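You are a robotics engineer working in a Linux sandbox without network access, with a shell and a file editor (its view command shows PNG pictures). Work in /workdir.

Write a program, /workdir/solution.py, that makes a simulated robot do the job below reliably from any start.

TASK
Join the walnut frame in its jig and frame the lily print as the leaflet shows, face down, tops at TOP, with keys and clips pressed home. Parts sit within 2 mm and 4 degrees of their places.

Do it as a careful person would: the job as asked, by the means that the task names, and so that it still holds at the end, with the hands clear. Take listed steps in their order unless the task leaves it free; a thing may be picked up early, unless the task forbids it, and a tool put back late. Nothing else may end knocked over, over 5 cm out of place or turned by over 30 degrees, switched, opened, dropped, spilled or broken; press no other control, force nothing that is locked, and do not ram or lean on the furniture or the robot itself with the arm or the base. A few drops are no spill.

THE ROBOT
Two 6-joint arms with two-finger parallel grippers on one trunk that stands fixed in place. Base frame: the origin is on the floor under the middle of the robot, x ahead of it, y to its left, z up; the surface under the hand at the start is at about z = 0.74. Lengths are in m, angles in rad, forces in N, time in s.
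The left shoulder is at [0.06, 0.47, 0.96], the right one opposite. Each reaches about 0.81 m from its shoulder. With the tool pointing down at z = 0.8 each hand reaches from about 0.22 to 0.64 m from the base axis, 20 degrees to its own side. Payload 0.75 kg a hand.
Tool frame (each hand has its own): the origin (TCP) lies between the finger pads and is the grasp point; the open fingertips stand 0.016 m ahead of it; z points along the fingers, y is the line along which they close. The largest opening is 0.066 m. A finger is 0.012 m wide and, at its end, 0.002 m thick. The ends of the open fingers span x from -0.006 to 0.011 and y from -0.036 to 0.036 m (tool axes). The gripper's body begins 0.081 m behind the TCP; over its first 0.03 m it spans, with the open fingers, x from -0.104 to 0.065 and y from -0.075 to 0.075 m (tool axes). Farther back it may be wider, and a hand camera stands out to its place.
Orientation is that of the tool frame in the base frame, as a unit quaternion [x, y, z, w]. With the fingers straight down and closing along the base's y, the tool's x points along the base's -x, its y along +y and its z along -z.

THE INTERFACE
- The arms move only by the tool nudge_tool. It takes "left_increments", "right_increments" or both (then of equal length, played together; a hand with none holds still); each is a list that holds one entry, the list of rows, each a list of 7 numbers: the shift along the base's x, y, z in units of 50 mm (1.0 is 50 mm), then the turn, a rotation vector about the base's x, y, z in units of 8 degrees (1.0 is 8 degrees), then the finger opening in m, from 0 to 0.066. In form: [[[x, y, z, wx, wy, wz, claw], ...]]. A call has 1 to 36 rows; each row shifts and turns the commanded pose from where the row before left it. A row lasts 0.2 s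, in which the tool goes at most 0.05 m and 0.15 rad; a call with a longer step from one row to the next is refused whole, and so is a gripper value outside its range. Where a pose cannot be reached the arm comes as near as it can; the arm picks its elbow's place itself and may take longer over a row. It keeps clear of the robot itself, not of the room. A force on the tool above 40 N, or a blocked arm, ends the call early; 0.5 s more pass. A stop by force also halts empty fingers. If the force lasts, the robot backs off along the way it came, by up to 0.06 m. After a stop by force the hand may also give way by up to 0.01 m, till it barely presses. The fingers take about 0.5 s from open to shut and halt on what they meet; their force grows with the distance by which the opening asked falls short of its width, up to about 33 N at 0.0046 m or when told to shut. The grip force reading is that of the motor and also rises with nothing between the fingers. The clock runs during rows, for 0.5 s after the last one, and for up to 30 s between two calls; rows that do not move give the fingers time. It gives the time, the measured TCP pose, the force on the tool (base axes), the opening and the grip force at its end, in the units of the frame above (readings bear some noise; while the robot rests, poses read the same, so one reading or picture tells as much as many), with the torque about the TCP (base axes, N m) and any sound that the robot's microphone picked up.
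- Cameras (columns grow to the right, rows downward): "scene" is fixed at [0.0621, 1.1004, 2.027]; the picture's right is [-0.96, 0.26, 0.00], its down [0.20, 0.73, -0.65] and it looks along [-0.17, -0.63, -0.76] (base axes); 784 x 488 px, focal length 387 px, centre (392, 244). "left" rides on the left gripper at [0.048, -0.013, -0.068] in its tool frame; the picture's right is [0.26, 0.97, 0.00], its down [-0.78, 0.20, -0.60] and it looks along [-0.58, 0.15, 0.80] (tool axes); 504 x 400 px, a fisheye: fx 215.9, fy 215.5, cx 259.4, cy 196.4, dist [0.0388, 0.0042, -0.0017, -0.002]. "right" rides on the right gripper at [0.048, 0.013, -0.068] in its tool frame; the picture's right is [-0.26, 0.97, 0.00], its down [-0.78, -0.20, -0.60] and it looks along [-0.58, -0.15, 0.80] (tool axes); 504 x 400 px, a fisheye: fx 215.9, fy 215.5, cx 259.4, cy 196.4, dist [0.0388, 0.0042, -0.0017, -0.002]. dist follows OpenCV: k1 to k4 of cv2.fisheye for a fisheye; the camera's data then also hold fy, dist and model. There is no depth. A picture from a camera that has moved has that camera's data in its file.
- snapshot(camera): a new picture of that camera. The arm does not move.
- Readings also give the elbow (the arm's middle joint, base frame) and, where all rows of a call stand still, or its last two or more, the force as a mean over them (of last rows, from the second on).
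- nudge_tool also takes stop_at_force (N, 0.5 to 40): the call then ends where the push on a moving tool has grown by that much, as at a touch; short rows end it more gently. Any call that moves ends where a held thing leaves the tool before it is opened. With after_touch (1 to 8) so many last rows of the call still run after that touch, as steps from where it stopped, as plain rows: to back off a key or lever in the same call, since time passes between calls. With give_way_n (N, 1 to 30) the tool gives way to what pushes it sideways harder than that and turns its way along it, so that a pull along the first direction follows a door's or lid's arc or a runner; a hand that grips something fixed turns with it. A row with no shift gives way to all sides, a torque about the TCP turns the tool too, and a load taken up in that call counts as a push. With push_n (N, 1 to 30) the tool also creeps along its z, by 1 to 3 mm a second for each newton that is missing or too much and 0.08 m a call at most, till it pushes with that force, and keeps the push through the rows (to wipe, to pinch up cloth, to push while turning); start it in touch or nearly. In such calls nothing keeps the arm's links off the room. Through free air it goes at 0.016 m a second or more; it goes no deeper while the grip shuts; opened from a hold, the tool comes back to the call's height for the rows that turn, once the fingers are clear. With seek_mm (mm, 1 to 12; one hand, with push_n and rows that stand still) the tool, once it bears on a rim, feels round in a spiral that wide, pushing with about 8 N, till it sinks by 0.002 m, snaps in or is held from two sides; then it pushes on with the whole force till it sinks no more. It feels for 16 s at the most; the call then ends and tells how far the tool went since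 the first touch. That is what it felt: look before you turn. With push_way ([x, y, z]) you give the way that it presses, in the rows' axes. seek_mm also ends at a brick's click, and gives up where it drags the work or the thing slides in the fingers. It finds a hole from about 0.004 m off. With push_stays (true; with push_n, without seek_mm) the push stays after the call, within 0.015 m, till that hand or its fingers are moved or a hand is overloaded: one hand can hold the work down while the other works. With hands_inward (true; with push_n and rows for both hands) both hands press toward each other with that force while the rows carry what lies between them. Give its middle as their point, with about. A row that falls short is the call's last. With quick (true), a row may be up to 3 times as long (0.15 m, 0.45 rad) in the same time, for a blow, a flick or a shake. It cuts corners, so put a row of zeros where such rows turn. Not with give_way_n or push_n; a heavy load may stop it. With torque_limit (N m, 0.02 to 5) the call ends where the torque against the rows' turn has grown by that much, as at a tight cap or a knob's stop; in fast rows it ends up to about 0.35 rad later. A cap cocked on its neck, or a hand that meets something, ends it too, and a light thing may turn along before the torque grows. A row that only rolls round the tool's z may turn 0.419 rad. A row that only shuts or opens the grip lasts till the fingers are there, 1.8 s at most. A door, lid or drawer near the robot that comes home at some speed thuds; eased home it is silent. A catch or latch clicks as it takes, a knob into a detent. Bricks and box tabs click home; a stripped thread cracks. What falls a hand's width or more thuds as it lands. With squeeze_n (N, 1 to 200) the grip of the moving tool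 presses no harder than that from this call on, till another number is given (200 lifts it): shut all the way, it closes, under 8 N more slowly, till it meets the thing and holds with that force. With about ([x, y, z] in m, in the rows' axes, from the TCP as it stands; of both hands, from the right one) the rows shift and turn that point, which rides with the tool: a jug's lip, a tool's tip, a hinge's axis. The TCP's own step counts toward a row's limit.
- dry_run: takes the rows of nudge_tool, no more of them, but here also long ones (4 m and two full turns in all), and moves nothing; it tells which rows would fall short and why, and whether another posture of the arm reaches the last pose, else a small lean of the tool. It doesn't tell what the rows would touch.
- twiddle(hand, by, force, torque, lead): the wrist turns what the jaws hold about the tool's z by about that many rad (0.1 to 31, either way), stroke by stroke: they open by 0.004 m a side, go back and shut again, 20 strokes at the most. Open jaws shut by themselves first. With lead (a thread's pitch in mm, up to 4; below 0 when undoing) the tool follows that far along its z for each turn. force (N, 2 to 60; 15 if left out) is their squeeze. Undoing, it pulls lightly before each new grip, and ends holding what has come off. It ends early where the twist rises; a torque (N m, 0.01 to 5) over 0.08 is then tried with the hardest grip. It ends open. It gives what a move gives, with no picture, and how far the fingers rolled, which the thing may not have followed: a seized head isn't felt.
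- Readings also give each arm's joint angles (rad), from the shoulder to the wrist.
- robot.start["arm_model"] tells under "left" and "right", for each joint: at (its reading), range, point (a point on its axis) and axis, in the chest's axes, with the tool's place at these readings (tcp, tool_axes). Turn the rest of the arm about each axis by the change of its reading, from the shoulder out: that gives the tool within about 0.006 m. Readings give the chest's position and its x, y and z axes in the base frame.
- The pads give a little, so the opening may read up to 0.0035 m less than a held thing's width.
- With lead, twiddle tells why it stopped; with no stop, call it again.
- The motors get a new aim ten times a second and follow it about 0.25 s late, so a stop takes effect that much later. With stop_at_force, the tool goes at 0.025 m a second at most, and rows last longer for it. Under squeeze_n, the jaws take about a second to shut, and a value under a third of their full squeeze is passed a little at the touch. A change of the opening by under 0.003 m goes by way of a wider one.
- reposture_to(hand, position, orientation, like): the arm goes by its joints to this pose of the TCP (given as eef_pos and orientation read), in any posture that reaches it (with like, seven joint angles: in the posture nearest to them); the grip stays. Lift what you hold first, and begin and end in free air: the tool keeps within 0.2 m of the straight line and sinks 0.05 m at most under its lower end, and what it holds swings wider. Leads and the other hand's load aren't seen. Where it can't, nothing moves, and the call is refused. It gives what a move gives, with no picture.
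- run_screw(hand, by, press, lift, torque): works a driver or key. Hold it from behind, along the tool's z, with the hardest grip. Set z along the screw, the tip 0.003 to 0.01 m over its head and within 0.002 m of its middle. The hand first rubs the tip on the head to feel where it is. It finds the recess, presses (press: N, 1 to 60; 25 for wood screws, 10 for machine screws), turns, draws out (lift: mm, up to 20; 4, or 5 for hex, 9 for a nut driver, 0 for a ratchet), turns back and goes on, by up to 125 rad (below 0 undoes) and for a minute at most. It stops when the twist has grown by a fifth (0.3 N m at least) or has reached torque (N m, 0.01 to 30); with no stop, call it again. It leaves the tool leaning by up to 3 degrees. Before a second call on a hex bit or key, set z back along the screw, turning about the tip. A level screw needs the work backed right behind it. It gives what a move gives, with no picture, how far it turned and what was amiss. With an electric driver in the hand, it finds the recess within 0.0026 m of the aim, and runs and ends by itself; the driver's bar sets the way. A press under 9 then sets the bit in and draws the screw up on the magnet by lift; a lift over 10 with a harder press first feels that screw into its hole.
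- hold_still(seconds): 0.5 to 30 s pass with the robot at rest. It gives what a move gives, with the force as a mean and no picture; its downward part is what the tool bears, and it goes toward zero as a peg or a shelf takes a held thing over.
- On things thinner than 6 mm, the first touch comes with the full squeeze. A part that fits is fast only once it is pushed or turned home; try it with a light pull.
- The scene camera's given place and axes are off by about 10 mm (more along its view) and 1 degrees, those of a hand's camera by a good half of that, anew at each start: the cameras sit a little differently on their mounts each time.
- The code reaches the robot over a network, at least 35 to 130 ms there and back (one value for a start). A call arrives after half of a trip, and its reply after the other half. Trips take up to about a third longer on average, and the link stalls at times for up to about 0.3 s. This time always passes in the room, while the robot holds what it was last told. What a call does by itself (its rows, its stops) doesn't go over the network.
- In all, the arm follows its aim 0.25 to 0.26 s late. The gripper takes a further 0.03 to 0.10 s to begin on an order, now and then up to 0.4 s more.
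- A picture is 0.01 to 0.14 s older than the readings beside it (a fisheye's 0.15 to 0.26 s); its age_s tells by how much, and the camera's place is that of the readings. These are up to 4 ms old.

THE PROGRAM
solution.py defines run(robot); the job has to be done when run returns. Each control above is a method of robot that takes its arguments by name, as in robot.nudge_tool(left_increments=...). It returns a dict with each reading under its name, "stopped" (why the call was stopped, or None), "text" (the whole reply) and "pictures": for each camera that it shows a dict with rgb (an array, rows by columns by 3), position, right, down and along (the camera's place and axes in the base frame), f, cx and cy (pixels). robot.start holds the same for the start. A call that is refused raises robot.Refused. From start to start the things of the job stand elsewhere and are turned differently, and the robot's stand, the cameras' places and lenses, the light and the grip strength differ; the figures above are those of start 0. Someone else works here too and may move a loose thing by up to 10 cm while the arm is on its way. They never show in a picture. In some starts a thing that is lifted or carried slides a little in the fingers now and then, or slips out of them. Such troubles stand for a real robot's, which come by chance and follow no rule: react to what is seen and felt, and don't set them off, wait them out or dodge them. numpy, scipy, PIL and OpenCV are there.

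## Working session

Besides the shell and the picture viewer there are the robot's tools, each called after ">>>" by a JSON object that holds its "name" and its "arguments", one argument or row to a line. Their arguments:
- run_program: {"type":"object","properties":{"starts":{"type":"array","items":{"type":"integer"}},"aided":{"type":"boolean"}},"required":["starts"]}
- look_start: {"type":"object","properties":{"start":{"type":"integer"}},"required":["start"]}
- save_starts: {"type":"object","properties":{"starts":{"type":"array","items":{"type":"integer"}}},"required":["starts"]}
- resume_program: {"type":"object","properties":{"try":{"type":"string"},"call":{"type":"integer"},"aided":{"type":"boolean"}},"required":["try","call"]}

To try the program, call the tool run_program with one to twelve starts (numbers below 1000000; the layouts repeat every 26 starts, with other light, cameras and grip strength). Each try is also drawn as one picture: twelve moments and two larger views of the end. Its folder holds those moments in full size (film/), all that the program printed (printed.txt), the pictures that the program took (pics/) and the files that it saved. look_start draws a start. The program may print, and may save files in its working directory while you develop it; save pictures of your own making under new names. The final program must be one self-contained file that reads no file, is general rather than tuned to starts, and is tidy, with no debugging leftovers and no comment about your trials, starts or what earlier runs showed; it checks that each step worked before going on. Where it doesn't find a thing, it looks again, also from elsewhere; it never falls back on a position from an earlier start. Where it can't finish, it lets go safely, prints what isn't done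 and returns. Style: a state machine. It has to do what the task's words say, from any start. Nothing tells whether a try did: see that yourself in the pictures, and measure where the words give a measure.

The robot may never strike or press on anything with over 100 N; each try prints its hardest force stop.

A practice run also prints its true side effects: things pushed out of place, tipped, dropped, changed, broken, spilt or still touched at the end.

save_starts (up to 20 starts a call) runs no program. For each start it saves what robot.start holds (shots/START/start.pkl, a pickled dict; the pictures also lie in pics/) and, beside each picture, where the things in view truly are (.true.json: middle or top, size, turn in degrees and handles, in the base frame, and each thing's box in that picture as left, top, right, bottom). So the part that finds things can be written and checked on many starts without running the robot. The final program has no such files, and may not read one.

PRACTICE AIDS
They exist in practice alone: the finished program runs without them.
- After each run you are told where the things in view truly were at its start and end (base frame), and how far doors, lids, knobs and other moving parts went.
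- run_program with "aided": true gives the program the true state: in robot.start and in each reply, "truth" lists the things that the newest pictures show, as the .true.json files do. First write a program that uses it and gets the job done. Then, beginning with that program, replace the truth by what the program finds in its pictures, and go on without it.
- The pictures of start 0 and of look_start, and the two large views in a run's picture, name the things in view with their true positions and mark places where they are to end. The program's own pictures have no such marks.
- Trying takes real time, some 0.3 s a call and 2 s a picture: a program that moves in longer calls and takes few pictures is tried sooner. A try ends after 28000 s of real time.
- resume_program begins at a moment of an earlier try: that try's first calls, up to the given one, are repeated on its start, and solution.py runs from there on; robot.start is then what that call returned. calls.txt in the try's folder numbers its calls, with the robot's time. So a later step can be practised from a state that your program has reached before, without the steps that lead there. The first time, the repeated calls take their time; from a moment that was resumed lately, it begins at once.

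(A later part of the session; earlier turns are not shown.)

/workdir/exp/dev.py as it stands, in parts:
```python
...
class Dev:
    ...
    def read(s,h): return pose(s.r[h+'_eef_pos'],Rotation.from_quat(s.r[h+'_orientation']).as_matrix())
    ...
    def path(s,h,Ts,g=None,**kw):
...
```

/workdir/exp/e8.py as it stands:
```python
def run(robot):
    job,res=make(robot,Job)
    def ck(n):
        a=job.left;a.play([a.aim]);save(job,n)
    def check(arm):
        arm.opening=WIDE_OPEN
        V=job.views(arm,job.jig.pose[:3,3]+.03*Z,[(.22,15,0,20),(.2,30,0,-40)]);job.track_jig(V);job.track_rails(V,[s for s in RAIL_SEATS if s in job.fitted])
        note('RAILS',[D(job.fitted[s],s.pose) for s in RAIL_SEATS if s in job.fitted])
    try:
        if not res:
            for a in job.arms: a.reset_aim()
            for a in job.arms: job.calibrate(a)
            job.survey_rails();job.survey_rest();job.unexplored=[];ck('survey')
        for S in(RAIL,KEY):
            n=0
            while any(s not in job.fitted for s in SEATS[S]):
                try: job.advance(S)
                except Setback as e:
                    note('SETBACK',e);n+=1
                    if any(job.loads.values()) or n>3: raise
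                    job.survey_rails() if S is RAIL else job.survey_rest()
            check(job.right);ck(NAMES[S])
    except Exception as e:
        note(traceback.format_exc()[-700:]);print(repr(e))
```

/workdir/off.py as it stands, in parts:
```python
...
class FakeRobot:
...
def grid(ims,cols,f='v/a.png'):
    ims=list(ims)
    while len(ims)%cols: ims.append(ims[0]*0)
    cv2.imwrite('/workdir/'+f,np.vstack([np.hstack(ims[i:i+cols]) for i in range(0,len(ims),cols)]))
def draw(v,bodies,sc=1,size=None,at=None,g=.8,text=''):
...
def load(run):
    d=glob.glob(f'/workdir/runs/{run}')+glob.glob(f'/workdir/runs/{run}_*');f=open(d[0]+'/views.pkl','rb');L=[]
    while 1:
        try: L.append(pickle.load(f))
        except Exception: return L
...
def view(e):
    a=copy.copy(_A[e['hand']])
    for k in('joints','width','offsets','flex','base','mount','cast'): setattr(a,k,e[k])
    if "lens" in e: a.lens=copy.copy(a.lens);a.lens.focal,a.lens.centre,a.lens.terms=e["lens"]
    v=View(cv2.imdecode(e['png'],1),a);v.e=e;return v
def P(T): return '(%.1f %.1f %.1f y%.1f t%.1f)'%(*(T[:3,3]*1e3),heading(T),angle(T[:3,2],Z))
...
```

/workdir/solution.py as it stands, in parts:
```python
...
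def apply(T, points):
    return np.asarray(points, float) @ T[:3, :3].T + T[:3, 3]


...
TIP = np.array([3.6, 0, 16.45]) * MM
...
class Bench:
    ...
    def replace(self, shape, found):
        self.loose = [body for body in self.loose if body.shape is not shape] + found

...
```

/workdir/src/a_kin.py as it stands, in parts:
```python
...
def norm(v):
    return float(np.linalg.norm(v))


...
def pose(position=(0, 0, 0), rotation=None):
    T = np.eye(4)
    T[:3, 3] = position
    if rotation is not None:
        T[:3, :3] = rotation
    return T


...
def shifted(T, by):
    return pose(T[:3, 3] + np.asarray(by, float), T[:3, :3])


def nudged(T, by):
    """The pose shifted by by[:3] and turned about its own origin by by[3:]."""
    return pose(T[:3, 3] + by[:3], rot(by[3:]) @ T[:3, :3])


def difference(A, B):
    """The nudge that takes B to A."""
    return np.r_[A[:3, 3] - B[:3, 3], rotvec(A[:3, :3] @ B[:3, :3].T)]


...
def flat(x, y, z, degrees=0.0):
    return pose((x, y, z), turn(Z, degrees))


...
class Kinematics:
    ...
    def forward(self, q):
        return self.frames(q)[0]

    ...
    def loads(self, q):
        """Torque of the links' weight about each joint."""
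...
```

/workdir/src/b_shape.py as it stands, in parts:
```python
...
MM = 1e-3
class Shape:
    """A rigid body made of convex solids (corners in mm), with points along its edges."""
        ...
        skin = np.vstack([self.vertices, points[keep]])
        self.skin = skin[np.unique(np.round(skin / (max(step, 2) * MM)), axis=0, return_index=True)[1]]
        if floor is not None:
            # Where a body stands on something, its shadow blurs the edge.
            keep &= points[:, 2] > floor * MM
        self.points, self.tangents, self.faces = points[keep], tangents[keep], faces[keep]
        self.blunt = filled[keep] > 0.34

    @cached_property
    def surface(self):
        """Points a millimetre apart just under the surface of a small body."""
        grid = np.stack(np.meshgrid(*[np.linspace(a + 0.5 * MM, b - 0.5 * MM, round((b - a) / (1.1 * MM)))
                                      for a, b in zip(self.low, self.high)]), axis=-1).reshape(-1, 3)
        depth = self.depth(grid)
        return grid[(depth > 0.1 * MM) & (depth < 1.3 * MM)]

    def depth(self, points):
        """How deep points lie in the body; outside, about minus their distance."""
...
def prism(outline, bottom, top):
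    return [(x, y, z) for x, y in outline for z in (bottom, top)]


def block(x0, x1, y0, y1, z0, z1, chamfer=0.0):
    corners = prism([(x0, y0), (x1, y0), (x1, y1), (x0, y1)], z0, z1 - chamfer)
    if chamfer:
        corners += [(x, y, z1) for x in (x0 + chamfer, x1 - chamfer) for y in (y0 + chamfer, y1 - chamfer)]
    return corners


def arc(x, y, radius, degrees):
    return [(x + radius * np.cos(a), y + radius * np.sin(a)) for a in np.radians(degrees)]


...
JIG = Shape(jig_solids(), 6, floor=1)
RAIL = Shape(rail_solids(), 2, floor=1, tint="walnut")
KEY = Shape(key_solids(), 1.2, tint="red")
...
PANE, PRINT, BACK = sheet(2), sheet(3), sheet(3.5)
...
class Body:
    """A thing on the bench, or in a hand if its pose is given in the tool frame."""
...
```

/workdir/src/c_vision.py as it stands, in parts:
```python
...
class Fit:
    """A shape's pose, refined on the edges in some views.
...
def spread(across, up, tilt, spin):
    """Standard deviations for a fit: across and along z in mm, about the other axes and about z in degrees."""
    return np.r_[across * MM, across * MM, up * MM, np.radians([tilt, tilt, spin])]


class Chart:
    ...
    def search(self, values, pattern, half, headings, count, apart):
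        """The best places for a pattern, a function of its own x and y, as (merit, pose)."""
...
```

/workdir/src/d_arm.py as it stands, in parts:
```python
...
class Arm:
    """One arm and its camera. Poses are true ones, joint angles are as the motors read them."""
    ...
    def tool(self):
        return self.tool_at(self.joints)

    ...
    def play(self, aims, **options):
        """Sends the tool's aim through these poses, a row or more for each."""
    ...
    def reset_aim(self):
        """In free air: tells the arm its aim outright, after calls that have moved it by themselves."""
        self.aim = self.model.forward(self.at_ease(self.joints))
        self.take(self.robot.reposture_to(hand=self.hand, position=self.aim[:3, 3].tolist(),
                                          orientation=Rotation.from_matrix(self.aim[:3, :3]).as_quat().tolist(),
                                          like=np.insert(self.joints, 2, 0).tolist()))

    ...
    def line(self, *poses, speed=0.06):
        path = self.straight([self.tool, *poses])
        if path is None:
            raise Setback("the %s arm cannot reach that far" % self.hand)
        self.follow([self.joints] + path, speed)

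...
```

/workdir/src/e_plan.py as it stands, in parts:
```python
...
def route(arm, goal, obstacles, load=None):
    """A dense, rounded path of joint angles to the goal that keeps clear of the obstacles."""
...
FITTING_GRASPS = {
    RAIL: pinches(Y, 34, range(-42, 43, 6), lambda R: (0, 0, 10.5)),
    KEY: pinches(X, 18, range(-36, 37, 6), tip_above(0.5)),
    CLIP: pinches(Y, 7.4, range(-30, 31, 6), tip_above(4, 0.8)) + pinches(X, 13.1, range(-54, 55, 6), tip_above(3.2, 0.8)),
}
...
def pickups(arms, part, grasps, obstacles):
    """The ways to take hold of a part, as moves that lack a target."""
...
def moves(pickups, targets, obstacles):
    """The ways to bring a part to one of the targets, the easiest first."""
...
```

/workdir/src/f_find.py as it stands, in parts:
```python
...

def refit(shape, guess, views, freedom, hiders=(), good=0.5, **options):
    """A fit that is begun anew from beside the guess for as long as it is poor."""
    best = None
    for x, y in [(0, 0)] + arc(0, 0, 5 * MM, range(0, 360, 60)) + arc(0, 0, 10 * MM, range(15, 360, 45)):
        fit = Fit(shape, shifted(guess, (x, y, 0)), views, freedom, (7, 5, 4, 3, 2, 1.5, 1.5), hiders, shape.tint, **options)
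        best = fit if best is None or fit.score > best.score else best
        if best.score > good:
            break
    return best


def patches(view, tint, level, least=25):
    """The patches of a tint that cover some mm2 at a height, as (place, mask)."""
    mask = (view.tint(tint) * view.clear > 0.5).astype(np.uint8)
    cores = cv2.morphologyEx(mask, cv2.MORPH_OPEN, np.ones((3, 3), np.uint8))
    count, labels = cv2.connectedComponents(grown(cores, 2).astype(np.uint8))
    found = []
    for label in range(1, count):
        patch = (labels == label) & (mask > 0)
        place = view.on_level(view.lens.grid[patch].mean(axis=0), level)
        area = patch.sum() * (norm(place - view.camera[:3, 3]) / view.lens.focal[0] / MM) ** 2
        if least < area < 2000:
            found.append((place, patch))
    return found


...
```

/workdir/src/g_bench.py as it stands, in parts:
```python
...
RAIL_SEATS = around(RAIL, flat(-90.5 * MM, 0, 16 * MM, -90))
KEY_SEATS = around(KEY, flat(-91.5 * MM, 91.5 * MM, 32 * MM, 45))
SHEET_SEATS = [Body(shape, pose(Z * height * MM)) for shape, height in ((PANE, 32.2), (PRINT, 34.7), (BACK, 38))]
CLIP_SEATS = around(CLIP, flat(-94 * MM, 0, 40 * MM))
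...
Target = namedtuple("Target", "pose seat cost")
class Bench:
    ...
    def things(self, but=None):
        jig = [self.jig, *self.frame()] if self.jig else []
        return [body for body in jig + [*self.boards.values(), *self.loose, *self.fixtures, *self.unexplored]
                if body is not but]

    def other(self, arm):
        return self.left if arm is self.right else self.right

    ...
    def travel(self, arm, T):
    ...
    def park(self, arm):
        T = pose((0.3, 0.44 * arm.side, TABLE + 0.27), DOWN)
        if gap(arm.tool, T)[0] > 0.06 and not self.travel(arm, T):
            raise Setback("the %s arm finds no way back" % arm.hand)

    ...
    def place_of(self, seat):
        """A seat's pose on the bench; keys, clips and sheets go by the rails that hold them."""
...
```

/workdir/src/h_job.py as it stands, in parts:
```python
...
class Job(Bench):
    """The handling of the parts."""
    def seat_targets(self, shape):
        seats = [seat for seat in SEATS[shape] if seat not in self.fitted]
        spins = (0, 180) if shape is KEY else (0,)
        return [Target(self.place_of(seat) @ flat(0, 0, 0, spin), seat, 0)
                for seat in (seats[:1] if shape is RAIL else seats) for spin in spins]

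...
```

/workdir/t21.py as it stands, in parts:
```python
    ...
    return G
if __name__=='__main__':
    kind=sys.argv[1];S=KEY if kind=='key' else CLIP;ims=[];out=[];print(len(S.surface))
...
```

>>> {"name": "run_program", "arguments": {
  "starts": [0,3,7],
  "aided": true
}}

```text
start 0: the program ran to its end; ended at 465 s after 273 calls; force stops 0; side effects: join jig was pushed out of place; picture: runs/014_start0/film.png
truly, at the start (base frame, m): mitred rail middle [0.516, -0.542, 0.752], turned -23.0 degrees; mitred rail middle [0.549, -0.291, 0.763], turned -174.0 degrees; mitred rail middle [0.515, -0.412, 0.763], turned -13.0 degrees; mitred rail middle [0.501, -0.471, 0.763], turned -13.0 degrees; acrylic pane middle [0.497, 0.249, 0.831], turned -90.0 degrees; lily pond print middle [0.56, 0.249, 0.831], turned -90.0 degrees; hardboard back middle [0.626, 0.249, 0.831], turned -90.0 degrees; dovetail key middle [0.325, 0.35, 0.748], turned 138.0 degrees; retaining clip middle [0.445, 0.31, 0.761], turned 69.0 degrees; dovetail key middle [0.342, 0.278, 0.759], turned -57.0 degrees; retaining clip middle [0.428, 0.274, 0.761], turned -90.0 degrees; dovetail key middle [0.325, 0.229, 0.748], turned -126.0 degrees; retaining clip middle [0.428, 0.224, 0.761], turned -90.0 degrees; dovetail key middle [0.406, 0.143, 0.759], turned 131.0 degrees; retaining clip middle [0.465, 0.154, 0.758], turned -23.0 degrees; squaring jig middle [0.5, -0.066, 0.755], turned -90.0 degrees
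truly, at the end (base frame, m): mitred rail middle [0.351, -0.058, 0.775], turned -90.0 degrees; mitred rail middle [0.532, -0.069, 0.786], turned 86.0 degrees; mitred rail middle [0.437, -0.165, 0.769], turned -3.0 degrees; mitred rail middle [0.456, 0.019, 0.775], turned 177.0 degrees; acrylic pane middle [0.497, 0.249, 0.831], turned -90.0 degrees; lily pond print middle [0.56, 0.249, 0.831], turned -90.0 degrees; hardboard back middle [0.626, 0.249, 0.831], turned -90.0 degrees; retaining clip middle [0.445, 0.31, 0.761], turned 69.0 degrees; dovetail key middle [0.367, 0.224, 0.759], turned -48.0 degrees; retaining clip middle [0.428, 0.274, 0.761], turned -90.0 degrees; retaining clip middle [0.428, 0.224, 0.761], turned -90.0 degrees; dovetail key middle [0.406, 0.143, 0.759], turned 131.0 degrees; retaining clip middle [0.465, 0.154, 0.758], turned -23.0 degrees; sheet board middle [0.495, 0.249, 0.756], turned -90.0 degrees; squaring jig middle [0.44, -0.075, 0.755], turned -93.0 degrees; moulding board middle [0.521, -0.383, 0.745], turned -103.0 degrees
Setback('there is no way to take hold of a part')

start 3: the program ran to its end; ended at 507 s after 311 calls; force stops 0; side effects: none; picture: runs/014_start3/film.png
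truly, at the start (base frame, m): mitred rail middle [0.413, -0.275, 0.763], turned -2.0 degrees; mitred rail middle [0.411, -0.334, 0.763], turned -2.0 degrees; mitred rail middle [0.408, -0.394, 0.763], turned -2.0 degrees; mitred rail middle [0.452, -0.484, 0.763], turned 167.0 degrees; acrylic pane middle [0.459, 0.254, 0.831], turned -89.0 degrees; lily pond print middle [0.523, 0.255, 0.831], turned -89.0 degrees; hardboard back middle [0.589, 0.256, 0.831], turned -89.0 degrees; dovetail key middle [0.332, 0.327, 0.759], turned -44.0 degrees; retaining clip middle [0.419, 0.383, 0.745], turned 67.0 degrees; dovetail key middle [0.265, 0.267, 0.748], turned 143.0 degrees; retaining clip middle [0.391, 0.278, 0.761], turned -89.0 degrees; dovetail key middle [0.333, 0.227, 0.759], turned -44.0 degrees; retaining clip middle [0.345, 0.19, 0.758], turned 69.0 degrees; dovetail key middle [0.286, 0.108, 0.748], turned -139.0 degrees; retaining clip middle [0.347, 0.11, 0.747], turned -126.0 degrees; squaring jig middle [0.45, -0.066, 0.755], turned -90.0 degrees
truly, at the end (base frame, m): mitred rail middle [0.438, 0.02, 0.772], turned 179.0 degrees; mitred rail middle [0.435, -0.16, 0.772], turned 0.0 degrees; mitred rail middle [0.344, -0.069, 0.769], turned -91.0 degrees; mitred rail middle [0.527, -0.066, 0.784], turned 89.0 degrees; acrylic pane middle [0.459, 0.254, 0.831], turned -89.0 degrees; lily pond print middle [0.523, 0.255, 0.831], turned -89.0 degrees; hardboard back middle [0.589, 0.256, 0.831], turned -89.0 degrees; dovetail key middle [0.332, 0.327, 0.759], turned -44.0 degrees; retaining clip middle [0.419, 0.383, 0.745], turned 67.0 degrees; dovetail key middle [0.265, 0.267, 0.748], turned 143.0 degrees; retaining clip middle [0.391, 0.278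, 0.761], turned -89.0 degrees; dovetail key middle [0.333, 0.227, 0.759], turned -44.0 degrees; retaining clip middle [0.345, 0.19, 0.758], turned 69.0 degrees; sheet board middle [0.458, 0.254, 0.756], turned -89.0 degrees; moulding board middle [0.41, -0.364, 0.745], turned -92.0 degrees; squaring jig middle [0.435, -0.07, 0.755], turned -91.0 degrees
Setback('there is no way to take hold of a part')

start 7: the program ran to its end; ended at 552 s after 335 calls; force stops 0; side effects: join jig was pushed out of place; picture: runs/014_start7/film.png
truly, at the start (base frame, m): mitred rail middle [0.545, -0.291, 0.763], turned 0.0 degrees; mitred rail middle [0.565, -0.231, 0.752], turned -1.0 degrees; mitred rail middle [0.539, -0.556, 0.752], turned 12.0 degrees; mitred rail middle [0.493, -0.407, 0.763], turned -10.0 degrees; acrylic pane middle [0.547, 0.249, 0.831], turned -90.0 degrees; lily pond print middle [0.61, 0.249, 0.831], turned -90.0 degrees; hardboard back middle [0.676, 0.249, 0.831], turned -90.0 degrees; dovetail key middle [0.346, 0.36, 0.748], turned -178.0 degrees; retaining clip middle [0.43, 0.416, 0.747], turned 96.0 degrees; dovetail key middle [0.362, 0.26, 0.748], turned -162.0 degrees; retaining clip middle [0.517, 0.299, 0.758], turned -128.0 degrees; dovetail key middle [0.409, 0.244, 0.759], turned -155.0 degrees; retaining clip middle [0.478, 0.224, 0.761], turned -90.0 degrees; dovetail key middle [0.42, 0.174, 0.759], turned -45.0 degrees; retaining clip middle [0.478, 0.174, 0.761], turned -90.0 degrees; sheet board middle [0.545, 0.249, 0.756], turned -90.0 degrees
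truly, at the end (base frame, m): mitred rail middle [0.456, -0.164, 0.769], turned -4.0 degrees; mitred rail middle [0.373, -0.06, 0.774], turned -92.0 degrees; mitred rail middle [0.469, 0.015, 0.784], turned 177.0 degrees; mitred rail middle [0.555, -0.074, 0.783], turned 84.0 degrees; acrylic pane middle [0.547, 0.249, 0.831], turned -90.0 degrees; lily pond print middle [0.61, 0.249, 0.831], turned -90.0 degrees; hardboard back middle [0.676, 0.249, 0.831], turned -90.0 degrees; dovetail key middle [0.346, 0.36, 0.748], turned -178.0 degrees; retaining clip middle [0.43, 0.416, 0.747], turned 96.0 degrees; dovetail key middle [0.362, 0.26, 0.748], turned -162.0 degrees; retaining clip middle [0.517, 0.299, 0.758], turned -128.0 degrees; dovetail key middle [0.409, 0.244, 0.759], turned -155.0 degrees; retaining clip middle [0.478, 0.224, 0.761], turned -90.0 degrees; retaining clip middle [0.478, 0.174, 0.761], turned -90.0 degrees; sheet board middle [0.545, 0.249, 0.756], turned -90.0 degrees; squaring jig middle [0.461, -0.074, 0.755], turned -94.0 degrees
Setback('there is no way to take hold of a part')
```

```bash
cd /workdir; cut -c1-220 runs/014_start0/log.txt | head -90; tail -n 12 runs/014_start[37]/log.txt | cut -c1-220
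```

```text
 112 c59 v26 CHECKPOINT survey 59
 121 c64 v28   f45 study RAIL 0.82 714 [-0.9 -0.5 0.7|0.0 -0.1 -0.0]
 121 c64 v28 PLAN RAIL (514.9 -546.8 736.6 y-23.4 t0.5) right cost 0.43 w 34/50 lean 6>6 seat 0 0.1s
 123 c66 v29   f46 pick RAIL 0.82 284 [0.5 0.2 0.1|1.5 -0.2 -0.1]
 134 c75 v29   grip 33.3
 142 c78 v30   f47 track_load RAIL 0.8 253 [0.3 0.1 -2.9|-0.4 -1.6 0.2]
 142 c78 v30   f48 track_jig JIG 0.79 69 [-1.9 0.7 1.6|0.3 0.3 -0.0]
 144 c80 v31   f49 track_load RAIL 0.72 255 [-0.6 0.6 -0.4|-0.4 1.4 0.2]
 144 c80 v31   f50 track_jig JIG 0.79 80 [0.1 0.1 1.4|0.3 0.3 -0.0]
 156 c90 v31   settle 6 [1.2 0.1 1.1]
 164 c94 v32   f51 track_load RAIL 0.68 271 [0.4 -11.9 -0.6|4.2 -0.9 -0.2]
 164 c94 v32   f52 track_jig JIG 0.74 61 [19.8 -7.0 1.8|0.5 0.2 -2.5]
 166 c96 v33   f53 track_load RAIL 0.64 270 [0.5 -0.7 0.3|0.0 -1.4 -0.1]
 166 c96 v33   f54 track_jig JIG 0.79 85 [0.2 0.2 1.8|0.5 0.2 0.0]
 180 c107 v33   settle 6 [2.4 1.3 4.5]
 189 c113 v35   f55 study RAIL 0.71 701 [0.2 0.3 -0.5|0.9 -0.4 0.1]
 189 c113 v35 PLAN RAIL (501.2 -475.6 746.8 y-12.8 t1.8) right cost 2.62 w 34/50 lean 18>18 seat 1 0.1s
 192 c115 v36   f56 pick RAIL 0.76 294 [-1.1 -0.6 0.1|-0.8 -0.6 -0.0]
 197 c118 v36   grip 33.2
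 206 c121 v37   f57 track_load RAIL 0.73 261 [-1.1 -1.4 2.7|-6.0 -0.6 -0.1]
 206 c121 v37   f58 track_jig JIG 0.86 67 [3.5 -4.6 -1.6|-0.1 0.4 -0.0]
 208 c123 v38   f59 track_load RAIL 0.66 265 [-0.9 0.1 -0.2|0.6 2.8 0.6]
 208 c123 v38   f60 track_jig JIG 0.83 79 [-0.9 2.3 1.0|0.3 0.1 0.3]
 216 c130 v38   settle 6 [0.8 2.9 4.5]
 224 c137 v38   settle 6 [0.3 3.4 5.3]
 232 c144 v38   settle 6 [ 8.3  4.4 19.4]
 244 c150 v40   f61 study RAIL 0.72 682 [1.2 -0.6 -0.3|-0.1 -0.2 -0.0]
 244 c150 v40 PLAN RAIL (550.3 -295.4 745.8 y-173.7 t2.4) right cost 2.91 w 34/50 lean 12>12 seat 2 0.1s
 247 c152 v41   f62 pick RAIL 0.79 282 [1.6 -0.2 1.3|-0.0 0.7 0.0]
 255 c158 v41   settle 3 [0.1 0.6 1. ]
 256 c159 v41   grip 33.1
 262 c162 v42   f63 track_load RAIL 0.75 248 [-0.7 0.5 -0.9|-0.9 1.0 -0.0]
 262 c162 v42   f64 track_jig JIG 0.68 68 [-1.7 -0.9 0.7|0.2 0.0 -0.2]
 264 c164 v43   f65 track_load RAIL 0.65 258 [-0.4 -9.5 -0.6|5.4 0.0 0.2]
 264 c164 v43   f66 track_jig JIG 0.77 107 [0.1 0.1 0.4|-0.0 0.1 0.0]
 273 c171 v43   settle 6 [0.9 0.7 3.9]
 280 c178 v43   settle 6 [ 0.  -0.5  5. ]
 288 c185 v43   settle 6 [ 6.5  4.2 21.9]
 297 c191 v45   f67 study RAIL 0.76 703 [0.5 -0.2 0.4|0.1 -0.0 -0.1]
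 297 c191 v45 PLAN RAIL (514.8 -416.7 747.2 y-12.9 t1.0) right cost 0.25 w 34/50 lean 1>0 seat 3 0.1s
 300 c193 v46   f68 pick RAIL 0.77 283 [0.0 -0.2 0.3|0.0 0.1 0.1]
 307 c198 v46   grip 33.5
 312 c201 v47   f69 track_load RAIL 0.75 250 [-1.1 -0.1 1.3|0.1 0.1 0.0]
 312 c201 v47   f70 track_jig JIG 0.83 27 [-0.2 1.2 0.1|0.0 -0.0 -0.1]
 314 c203 v48   f71 track_load RAIL 0.76 258 [-1.0 0.0 0.1|-0.1 -0.1 0.0]
 314 c203 v48   f72 track_jig JIG 0.87 40 [-0.1 -0.3 0.4|0.1 -0.1 -0.1]
 325 c211 v48   settle 1 [0.3 0.  0.8]
 334 c217 v50   f73 track_jig JIG 0.72 297 [1.5 0.0 -0.1|0.5 -0.3 0.3]
 334 c217 v50   f74 track_rails RAIL 0.43 474 [1.1 7.2 -1.1|-1.0 -0.3 0.2]
 334 c217 v50   f75 track_rails RAIL 0.37 703 [-2.4 -1.3 0.5|0.2 -0.2 -2.9]
 334 c217 v50   f76 track_rails RAIL 0.22 744 [-2.7 1.1 0.7|-0.3 -0.3 1.0]
 334 c217 v50   f77 track_rails RAIL 0.62 526 [-0.1 1.0 -0.9|1.0 -0.2 -0.6]
 334 c217 v50 RAILS ['[2.9 8.8 3.7|-0.2 -0.8 0.4]', '[6.1 4.1 20.4|2.3 -2.3 -3.0]', '[4.4 5.9 22.7|1.7 -2.7 1.2]', '[0.2 0.8 0.3|1.2 -0.1 -0.5]']
 334 c218 v50 CHECKPOINT RAIL 218
 353 c225 v53   f78 small KEY 0.75 331 [0.7 0.4 -2.7|-1.2 -0.7 -2.9]
 353 c225 v53     (410.2 141.1 757.6 y-2.9 t1.4) [(0.75, 0.89, 0), (0.74, 0.89, 0), (0.74, 0.89, 0), (0.74, 0.89, 0)]
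 353 c225 v53 SETBACK there is no way to take hold of a part
 391 c241 v61   f81 small KEY 0.74 331 [1.0 0.3 -3.0|-1.4 -0.7 -3.0]
 391 c241 v61     (410.3 141.3 757.6 y-2.9 t1.5) [(0.74, 0.87, 0), (0.74, 0.87, 0), (0.74, 0.87, 0), (0.74, 0.87, 0)]
 391 c241 v61 SETBACK there is no way to take hold of a part
 429 c257 v69 SETBACK a part is not where it was
 464 c273 v77   f86 small KEY 0.77 331 [0.5 0.1 -2.3|-1.3 1.7 176.9]
 464 c273 v77     (410.1 141.0 757.6 y177.0 t1.4) [(0.77, 0.89, 0), (0.76, 0.89, 0), (0.76, 0.89, 0), (0.76, 0.89, 0)]
 464 c273 v77 SETBACK there is no way to take hold of a part
 464 c273 v77 Traceback (most recent call last):
  File "solution.py", line 1721, in run
    try: job.advance(S)
         ~~~~~~~~~~~^^^
  File "solution.py", line 1627, in advance
    move = self.plan(part)
  File "solution.py", line 1682, in _p
    t=time.process_time();m=_plan(s,part,*a)
                            ~~~~~^^^^^^^^^^^
  File "solution.py", line 1510, in plan
    raise Setback("there is no way to take hold of a part")
<run_path>.Setback: there is no way to take hold of a part

==> runs/014_start3/log.txt <==
  File "solution.py", line 1721, in run
    try: job.advance(S)
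         ~~~~~~~~~~~^^^
  File "solution.py", line 1627, in advance
    move = self.plan(part)
  File "solution.py", line 1682, in _p
    t=time.process_time();m=_plan(s,part,*a)
                            ~~~~~^^^^^^^^^^^
  File "solution.py", line 1510, in plan
    raise Setback("there is no way to take hold of a part")
<run_path>.Setback: there is no way to take hold of a part


==> runs/014_start7/log.txt <==
  File "solution.py", line 1721, in run
    try: job.advance(S)
         ~~~~~~~~~~~^^^
  File "solution.py", line 1627, in advance
    move = self.plan(part)
  File "solution.py", line 1682, in _p
    t=time.process_time();m=_plan(s,part,*a)
                            ~~~~~^^^^^^^^^^^
  File "solution.py", line 1510, in plan
    raise Setback("there is no way to take hold of a part")
<run_path>.Setback: there is no way to take hold of a part
```

```bash
cd /workdir && wc -l solution.py && cat > sf.py <<'E'
from off import *
# usage: sf.py run scale cols fit[+fit]... (v12 = bare view; suffix z = zoom)
def fits(run):
    f=open(glob.glob(f'runs/{run}')[0]+'/fits.pkl','rb');L=[]
    while 1:
        try: L.append(pickle.load(f))
        except Exception: return L
if __name__=='__main__':
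    run=sys.argv[1];L=load(run);F=fits(run);sc=float(sys.argv[2]);ims=[];size=(int(504*sc),int(400*sc))
    for a in sys.argv[4:]:
        if '_' in a: run=a;L=load(run);F=fits(run);continue
        z=1+a.count('z');a=a.replace('z','')
        if a[0]=='v': v=view(L[int(a[1:])]);ims.append(draw(v,[],sc*z,size,apply(v.tool,TIP),text=a) if z>1 else draw(v,[],sc,text=a)[:size[1],:size[0]]);continue
        fs=[F[int(i)] for i in a.split('+')];v=view(L[fs[0]['views'][-1]]);B=[(globals()[f['shape']],f['pose']) for f in fs]
        ims.append(draw(v,B,sc*z,size if z>1 else None,text=a)[:size[1],:size[0]])
    grid(ims,int(sys.argv[3]))
E
python3 sf.py 014_start0 1 3 47+48 49+50 51+52 59+60 63+64 65+66
```

```text
1728 solution.py
```

View /workdir/v/a.png

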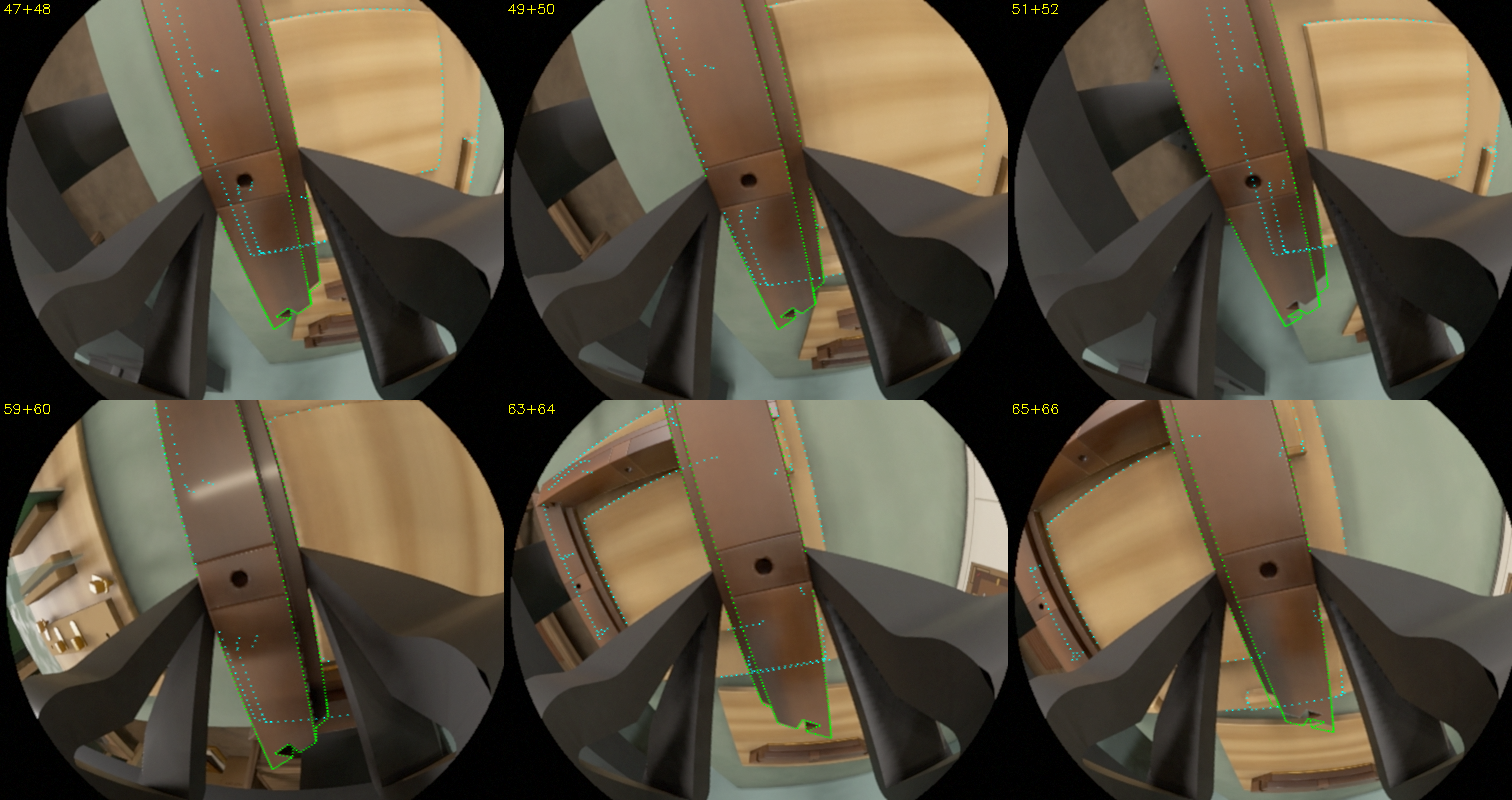

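```bash
cd /workdir && python3 sf.py 014_start0 1 3 v49 v50 014_start3 v49 v50 014_start7 v49 v50; grep -A14 -m1 PLAN runs/014_start[37]/log.txt | cut -d- -f2- | cut -c1-150; sed -n 80,96p runs/014_start0/calls.txt | tr '\n' ';'
```

```text
395.6 747.5 y-2.2 t0.2) right cost 0.33 w 34/50 lean 6>6 seat 0 0.1s
 126 c66 v29   f46 pick RAIL 0.73 274 [0.1 -0.2 1.2|1.0 -0.0 0.1]
 135 c74 v29   settle 6 [ 1.9 -0.3  1.4]
 136 c75 v29   grip 33.2
 142 c78 v30   f47 track_load RAIL 0.75 243 [0.3 0.4 1.7|0.0 -1.2 -0.0]
 142 c78 v30   f48 track_jig JIG 0.75 67 [-0.9 1.4 1.8|-0.0 0.0 0.0]
 145 c80 v31   f49 track_load RAIL 0.77 243 [0.1 -0.2 0.0|-0.0 -0.2 0.0]
 145 c80 v31   f50 track_jig JIG 0.75 75 [0.0 -0.0 1.8|-0.0 0.0 0.0]
 152 c86 v31   settle 5 [1.8 0.7 2.9]
 159 c93 v31   settle 6 [0.6 0.7 3.3]
 167 c100 v31   settle 6 [1.4 0.  3.8]
 174 c104 v32   f51 track_load RAIL 0.78 256 [0.1 0.8 0.4|3.9 -0.7 0.7]
 174 c104 v32   f52 track_jig JIG 0.73 50 [16.7 -3.4 2.3|0.4 0.0 -0.7]
 176 c106 v33   f53 track_load RAIL 0.83 257 [0.0 0.2 0.1|-0.1 -0.1 0.0]
 176 c106 v33   f54 track_jig JIG 0.75 57 [-0.0 -0.2 2.3|0.3 0.2 -0.0]
-
229.4 737.9 y-0.1 t1.0) right cost 2.24 w 34/40 lean 1>0 seat 0 0.2s
 124 c66 v29   f46 pick RAIL 0.67 294 [-1.5 -0.2 1.4|0.5 1.0 -0.3]
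 129 c70 v29   settle 3 [-0.6  0.9  1.3]
 137 c77 v29   settle 6 [0.7 0.6 2.7]
 138 c78 v29   grip 33.4
 144 c81 v30   f47 track_load RAIL 0.73 262 [0.5 -1.2 -0.2|-0.9 -1.7 0.1]
 144 c81 v30   f48 track_jig JIG 0.86 36 [-1.1 1.0 1.1|0.0 0.0 -0.0]
 146 c83 v31   f49 track_load RAIL 0.76 261 [0.1 0.1 -0.0|0.0 -0.5 -0.0]
 146 c83 v31   f50 track_jig JIG 0.81 26 [0.7 0.1 0.3|-0.0 -0.1 -0.0]
 164 c98 v31   settle 6 [0.7 0.2 3.7]
 173 c102 v32   f51 track_load RAIL 0.57 274 [0.1 -8.8 -0.6|4.2 0.4 0.2]
 173 c102 v32   f52 track_jig JIG 0.5 9 [21.2 2.0 1.0|0.1 -0.1 -3.1]
 175 c104 v33   f53 track_load RAIL 0.7 257 [0.4 12.0 -0.0|0.2 0.3 -0.1]
 175 c104 v33   f54 track_jig JIG 0.58 29 [0.0 0.0 0.6|0.0 -0.1 -0.5]
 185 c112 v33   settle 6 [0.4 0.4 3.1]
80 143.9 s snapshot;81 146.2 s nudge_tool;82 147.7 s nudge_tool;83 148.7 s nudge_tool;84 150.6 s nudge_tool;85 151.6 s nudge_tool;86 152.5 s nudge_tool;87 153.5 s nudge_tool;88 154.4 s nudge_tool;89 155.4 s nudge_tool;90 156.3 s nudge_tool;91 159.9 s nudge_tool;92 162.1 s nudge_tool;93 163.9 s nudge_tool;94 163.9 s snapshot;95 166.4 s nudge_tool;96 166.4 s snapshot;
```

View /workdir/v/a.png

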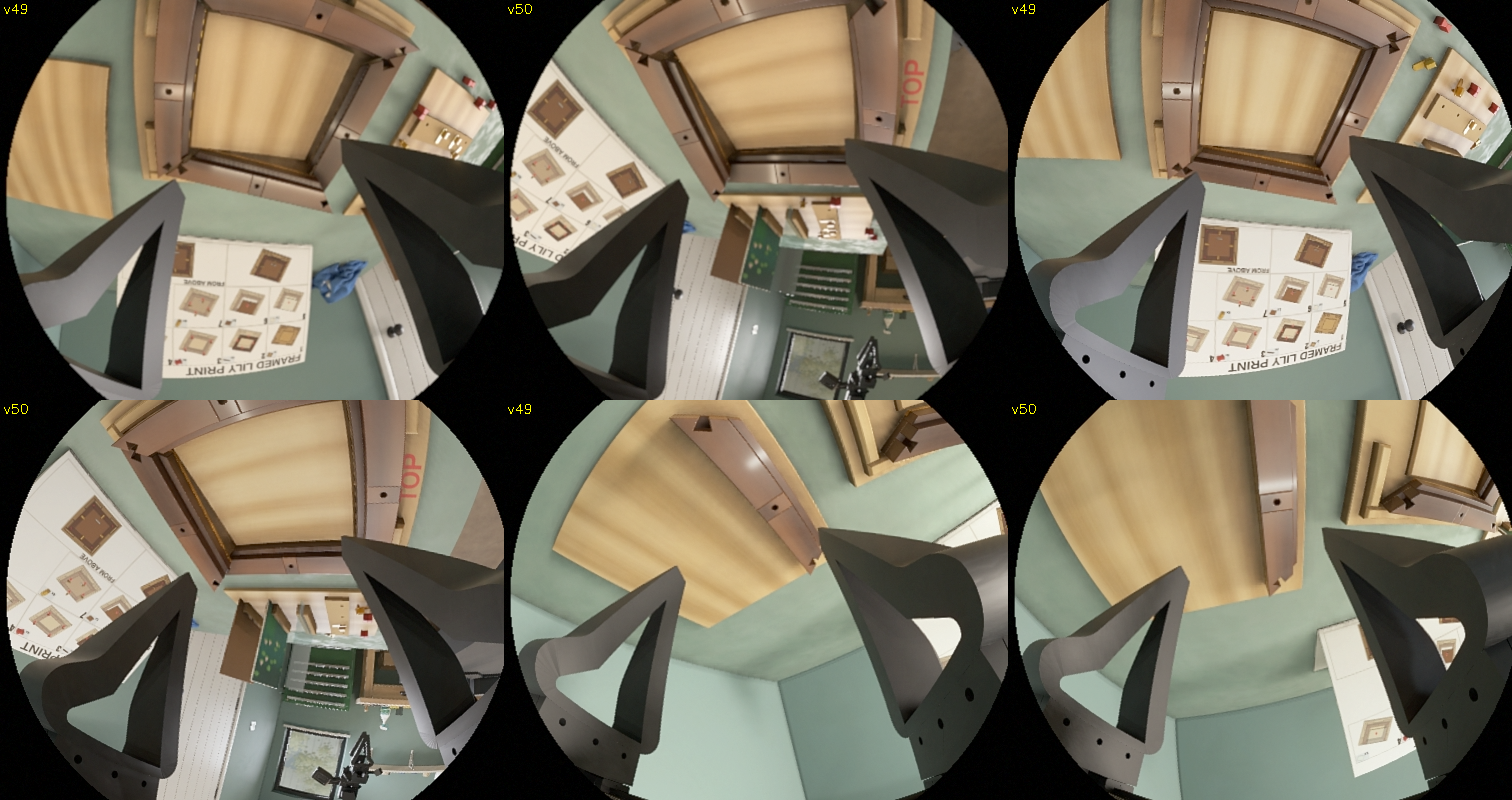

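```bash
cd /workdir && python3 - <<'E'
s=open('/workdir/src/b_shape.py').read()
s=s.replace('''    @cached_property
    def surface''','''    def with_hole(self, x, y, z, radius, count=24):
        """Adds the rim of a round hole in an upper face to the edges."""
        out = np.c_[arc(0, 0, 1, np.arange(count) * 360 / count), np.zeros(count)]
        self.points = np.vstack([self.points, ((x, y, z) + radius * out) * MM])
        self.tangents = np.vstack([self.tangents, np.cross(Z, out)])
        self.faces = np.vstack([self.faces, np.stack([np.tile(Z, (count, 1)), -out], axis=1)])
        self.blunt = np.r_[self.blunt, np.zeros(count, bool)]
        return self

    @cached_property
    def surface''')
s=s.replace('floor=1, tint="walnut")','floor=1, tint="walnut").with_hole(0, -3.5, 24, 2.7)')
open('/workdir/src/b_shape.py','w').write(s)
s=open('/workdir/src/f_find.py').read()
a=s.index('def refit');b=s.index('def patches')
s=s[:a]+'''def refit(shape, guess, views, freedom, hiders=(), good=0.5, nudges=None, **options):
    """A fit that is begun anew from beside the guess for as long as it is not good."""
    if nudges is None:
        nudges = [(x, y, 0, 0, 0, 0) for x, y in arc(0, 0, 5 * MM, range(0, 360, 60)) + arc(0, 0, 10 * MM, range(15, 360, 45))]
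    best = None
    for by in np.vstack([np.zeros(6), nudges]):
        fit = Fit(shape, nudged(guess, by), views, freedom, (7, 5, 4, 3, 2, 1.5, 1.5), hiders, shape.tint, **options)
        best = fit if best is None or fit.score > best.score + 0.02 else best
        if best.score > good:
            break
    return best


'''+s[b:]
open('/workdir/src/f_find.py','w').write(s)
E
cat >> off.py <<'E'
ALLSEATS=RAIL_SEATS+KEY_SEATS+SHEET_SEATS+CLIP_SEATS
def D(A,B):
    d=difference(A,B);return '[%.1f %.1f %.1f|%.1f %.1f %.1f]'%(*d[:3]*1e3,*np.degrees(d[3:]))
def job_from(f):
    c=pickle.load(open(glob.glob('/workdir/runs/'+f)[0],'rb'));job=Job(FakeRobot(pickle.load(open(c['start'],'rb'))));B=lambda b:b and Body(globals()[b[0]],b[1])
    for a,d,l in zip(job.arms,c['arms'],c['loads']): a.__dict__.update(d);job.loads[a]=B(l)
    job.jig=Body(JIG,c['jig']);job.home=c['home'];job.edge=c['edge'];job.fixtures=[B(b) for b in c['fix']];job.boards={B(b).shape:B(b) for b in c['boards']};job.loose=[B(b) for b in c['loose']];job.fitted={ALLSEATS[i]:T for i,T in c['fitted'].items()};job.unexplored=[]
    return job
E
cat > t29.py <<'E'
from off import *
j=job_from('014_start3/ck_RAIL.pkl');j.fitted={s:s.pose for s in RAIL_SEATS}
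print([P(b.pose) for b in j.boards.values()])
k=[b for b in j.loose if b.shape is KEY][0];print(P(k.pose))
for dz in(0,-.002,-.004):
    p=Body(KEY,shifted(k.pose,dz*Z));ob=j.things(k);H=list(pickups(j.arms,p,FITTING_GRASPS[KEY],ob));print(len(H),[(round(m.cost,1),ALLSEATS.index(m.target.seat)) for m in moves(H,j.seat_targets(KEY),ob)][:5])
E
python3 t29.py; grep -A1 small runs/014_start[37]/log.txt | grep '(' | cut -c1-90 | head -4
cat > t30.py <<'E'
from sf import *
DD=[]
for run in('014_start0','014_start3','014_start7'):
    L=load(run);F=fits(run)
    for i,f in enumerate(F):
        if f['shape']=='RAIL' and f['who'] in('study','pick'): DD.append([[view(L[n]) for n in f['views']],f['pose']])
        if f['who']=='track_load' and F[i-1]['who']=='pick': DD.append([[view(L[n]) for n in f['views']],f['guess']])
def mk(p):
    along, inward = np.array([-1, 1]) / 2 ** 0.5, np.array([-1, -1]) / 2 ** 0.5
    c=np.array([90.5-p['py'],p['py']])
    waist = [c + s * p['w'] * along for s in (-1, 1)]
    tail = [c + s * p['e'] * along + p['l'] * inward for s in (-1, 1)]
    outer, wall, lip = (107.5, -17), (90.5-p['wall'], p['wall']), (90.5-p['lip'], p['lip'])
    mirror = np.array([-1, 1])
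    solids = [prism([outer, wall, wall * mirror, outer * mirror], 0, 8),prism([wall, lip, lip * mirror, wall * mirror], 0, p['lt']),block(-tail[1][0], tail[1][0], -17, p['wall'], 8, 24)]
    for side in (1, mirror):
        for outline in ([(tail[1][0], -17), (tail[0][0], -17), tail[0], tail[1]],[(tail[0][0], -17), outer, waist[0], tail[0]],[tail[1], waist[1], wall, (tail[1][0], p['wall'])]):
            solids.append(prism(np.array(outline) * side, 8, 24))
    return Shape(solids,2,floor=1,tint='walnut').with_hole(0,p['hy'],24,p['hr'])
p=dict(hy=-3.5,hr=2.7,wall=10.25,lip=17,lt=15.2,py=-1,w=3.2,e=6.4,l=9.05)
def ev(p,keep=False):
    S=mk(p);fs=[Fit(S,T,V,spread(4,4,4,4),(2,1.5) if not keep else (5,3,2,1.5,1.5),tint='walnut') for V,T in DD]
    if keep:
        for d,f in zip(DD,fs): d[1]=f.pose
    return np.mean([f.score for f in fs])
print(len(DD),ev(p,True))
for st in(.3,.15,.1):
    for k in p:
        c=[p[k]+i*st for i in(-2,-1,0,1,2)]
        s=[ev({**p,k:x}) for x in c];p[k]=round(c[int(np.argmax(s))],2);b=ev(p,True)
    print(p,round(b,3),flush=True)
E
OMP_NUM_THREADS=1 python3 t30.py
```

```text
['(410.1 -366.2 737.3 y-2.2 t0.3)', '(461.2 252.8 739.4 y0.7 t0.4)']
(336.5 226.4 760.4 y0.0 t0.0)
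26 []
26 []
26 []
runs/014_start3/log.txt- 394 c263 v53     (337.0 226.9 758.3 y-179.1 t0.7) [(0.81, 0.86, 0
runs/014_start3/log.txt- 431 c279 v61     (336.9 226.8 758.4 y-179.2 t0.6) [(0.81, 0.85, 0
runs/014_start3/log.txt- 469 c295 v69     (268.2 266.6 747.8 y-172.4 t2.1) [(0.77, 0.88, 0
runs/014_start3/log.txt- 507 c311 v77     (336.1 327.0 758.1 y1.0 t0.4) [(0.81, 0.83, 0), 
39 0.730346041532574
{'hy': -3.2, 'hr': 2.7, 'wall': 9.95, 'lip': 17.0, 'lt': 15.2, 'py': -1.0, 'w': 3.2, 'e': 6.4, 'l': 9.05} 0.741
{'hy': -3.5, 'hr': 2.55, 'wall': 9.95, 'lip': 17.0, 'lt': 15.2, 'py': -1.0, 'w': 3.2, 'e': 6.4, 'l': 9.2} 0.746
{'hy': -3.6, 'hr': 2.65, 'wall': 9.85, 'lip': 17.0, 'lt': 15.1, 'py': -1.1, 'w': 3.2, 'e': 6.4, 'l': 9.2} 0.749
```

```bash
cd /workdir && cat > ed.py <<'E'
import re
class Ed:
    def __init__(s,f): s.f='/workdir/'+(f if '/' in f else 'src/'+f);s.s=open(s.f).read()
    def __enter__(s): return s
    def __exit__(s,*a):
        if a[0] is None: open(s.f,'w').write(s.s)
    def r(s,a,b):
        assert a in s.s,('missing',s.f,a[:80]);s.s=s.s.replace(a,b)
    def d(s,name,new):
        m=re.search(r'^( *)(def|class) %s\b.*?(?=^\1[^\s)]|^[^\s)]|\Z)'%name,s.s,re.S|re.M);assert m,name
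        old=m.group(0);tail=old[len(old.rstrip('\n')):];s.s=s.s[:m.start()]+(new.strip('\n')+tail if new else '')+s.s[m.end():]
E
python3 - <<'E'
from ed import *
with Ed('b_shape.py') as e:
    e.r('(80.25, 10.25)','(80.5, 10)');e.r('10.25','10');e.r('0, 15.2)','0, 15)');e.r('9.05 * inward','9.2 * inward');e.r('24, 2.7)','24, 2.65)')
with Ed('g_bench.py') as e:
    e.r('(PANE, 32.2), (PRINT, 34.7), (BACK, 38)','(PANE, 32), (PRINT, 34.5), (BACK, 37.8)')
    e.r('''        fit = refit(load.shape, view.tool @ load.pose, [view], freedom, axes=view.tool)
''','''        slides = [np.r_[x * MM * view.tool[:3, 0], pitch * view.tool[:3, 1]] for x in (-4, 4, 0, -8, 8) for pitch in (0, -0.15, 0.15)]
        fit = refit(load.shape, view.tool @ load.pose, [view], freedom, good=0.8, nudges=slides, axes=view.tool)
''')
    e.r('''        path = route(arm, T, self.things() + hand, self.loads[arm])
''','''        path = route(arm, T, self.things() + hand, self.loads[arm])
''')
    e.r('''        self.park(self.other(arm))
        if not self.travel(arm, T):''','''        self.park(self.other(arm))
        arm.reset_aim()
        if not self.travel(arm, T):''')
with Ed('d_arm.py') as e:
    e.r('''    def set_opening''','''    def drag(self, by):
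        """Shifts the tool against a resistance, each step making up for what the last one fell short."""
        start, count = self.tool[:3, 3], int(norm(by) / 0.02) + 1
        for share in [*np.arange(1, count + 1) / count, 1]:
            step = start + share * by - self.tool[:3, 3]
            self.play([shifted(self.aim, step * n / 4) for n in (1, 2, 3, 4)])

    def set_opening''')
with Ed('h_job.py') as e:
    e.r('''            arm.line(shifted(T, 2 * MM * Z), shifted(T, 2 * MM * Z - pull * X), speed=0.04)
''','''            arm.drag(MM * Z - pull * X)
''')
    e.r('''        spins = (0, 180) if shape is KEY else (0,)
        return [Target(self.place_of(seat) @ flat(0, 0, 0, spin), seat, 0)
                for seat in (seats[:1] if shape is RAIL else seats) for spin in spins]''','''        releases = [flat(0, 0, KEY_HOLD, spin) for spin in (0, 180)] if shape is KEY else [pose()]
        return [Target(self.place_of(seat) @ release, seat, 0)
                for seat in (seats[:1] if shape is RAIL else seats) for release in releases]''')
    e.r('''
# The ways in''','''KEY_HOLD = 9 * MM    # by which a key stands proud when the fingers let go of it

# The ways in''')
    e.r("        depth = 16 * MM if shape is KEY else 7 * MM\n","        depth = 7 * MM\n")
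with Ed('exp/devlog.py') as e:
    e.r('_plan=Job.plan','''_follow=Arm.follow
RES=open('res.txt','w')
def _f(s,path,speed):
    _follow(s,path,speed);print(STATE['calls'],s.hand[0],sys._getframe(1).f_code.co_name,sys._getframe(2).f_code.co_name,((s.joints-path[-1])*1e3).round(),((s.model.forward(s.joints)-s.model.forward(path[-1]))[:3,3]*1e3).round(1),file=RES,flush=True)
Arm.follow=_f
_plan=Job.plan''')
E
./mk.sh exp/e8.py
```

```text
(no output)
```

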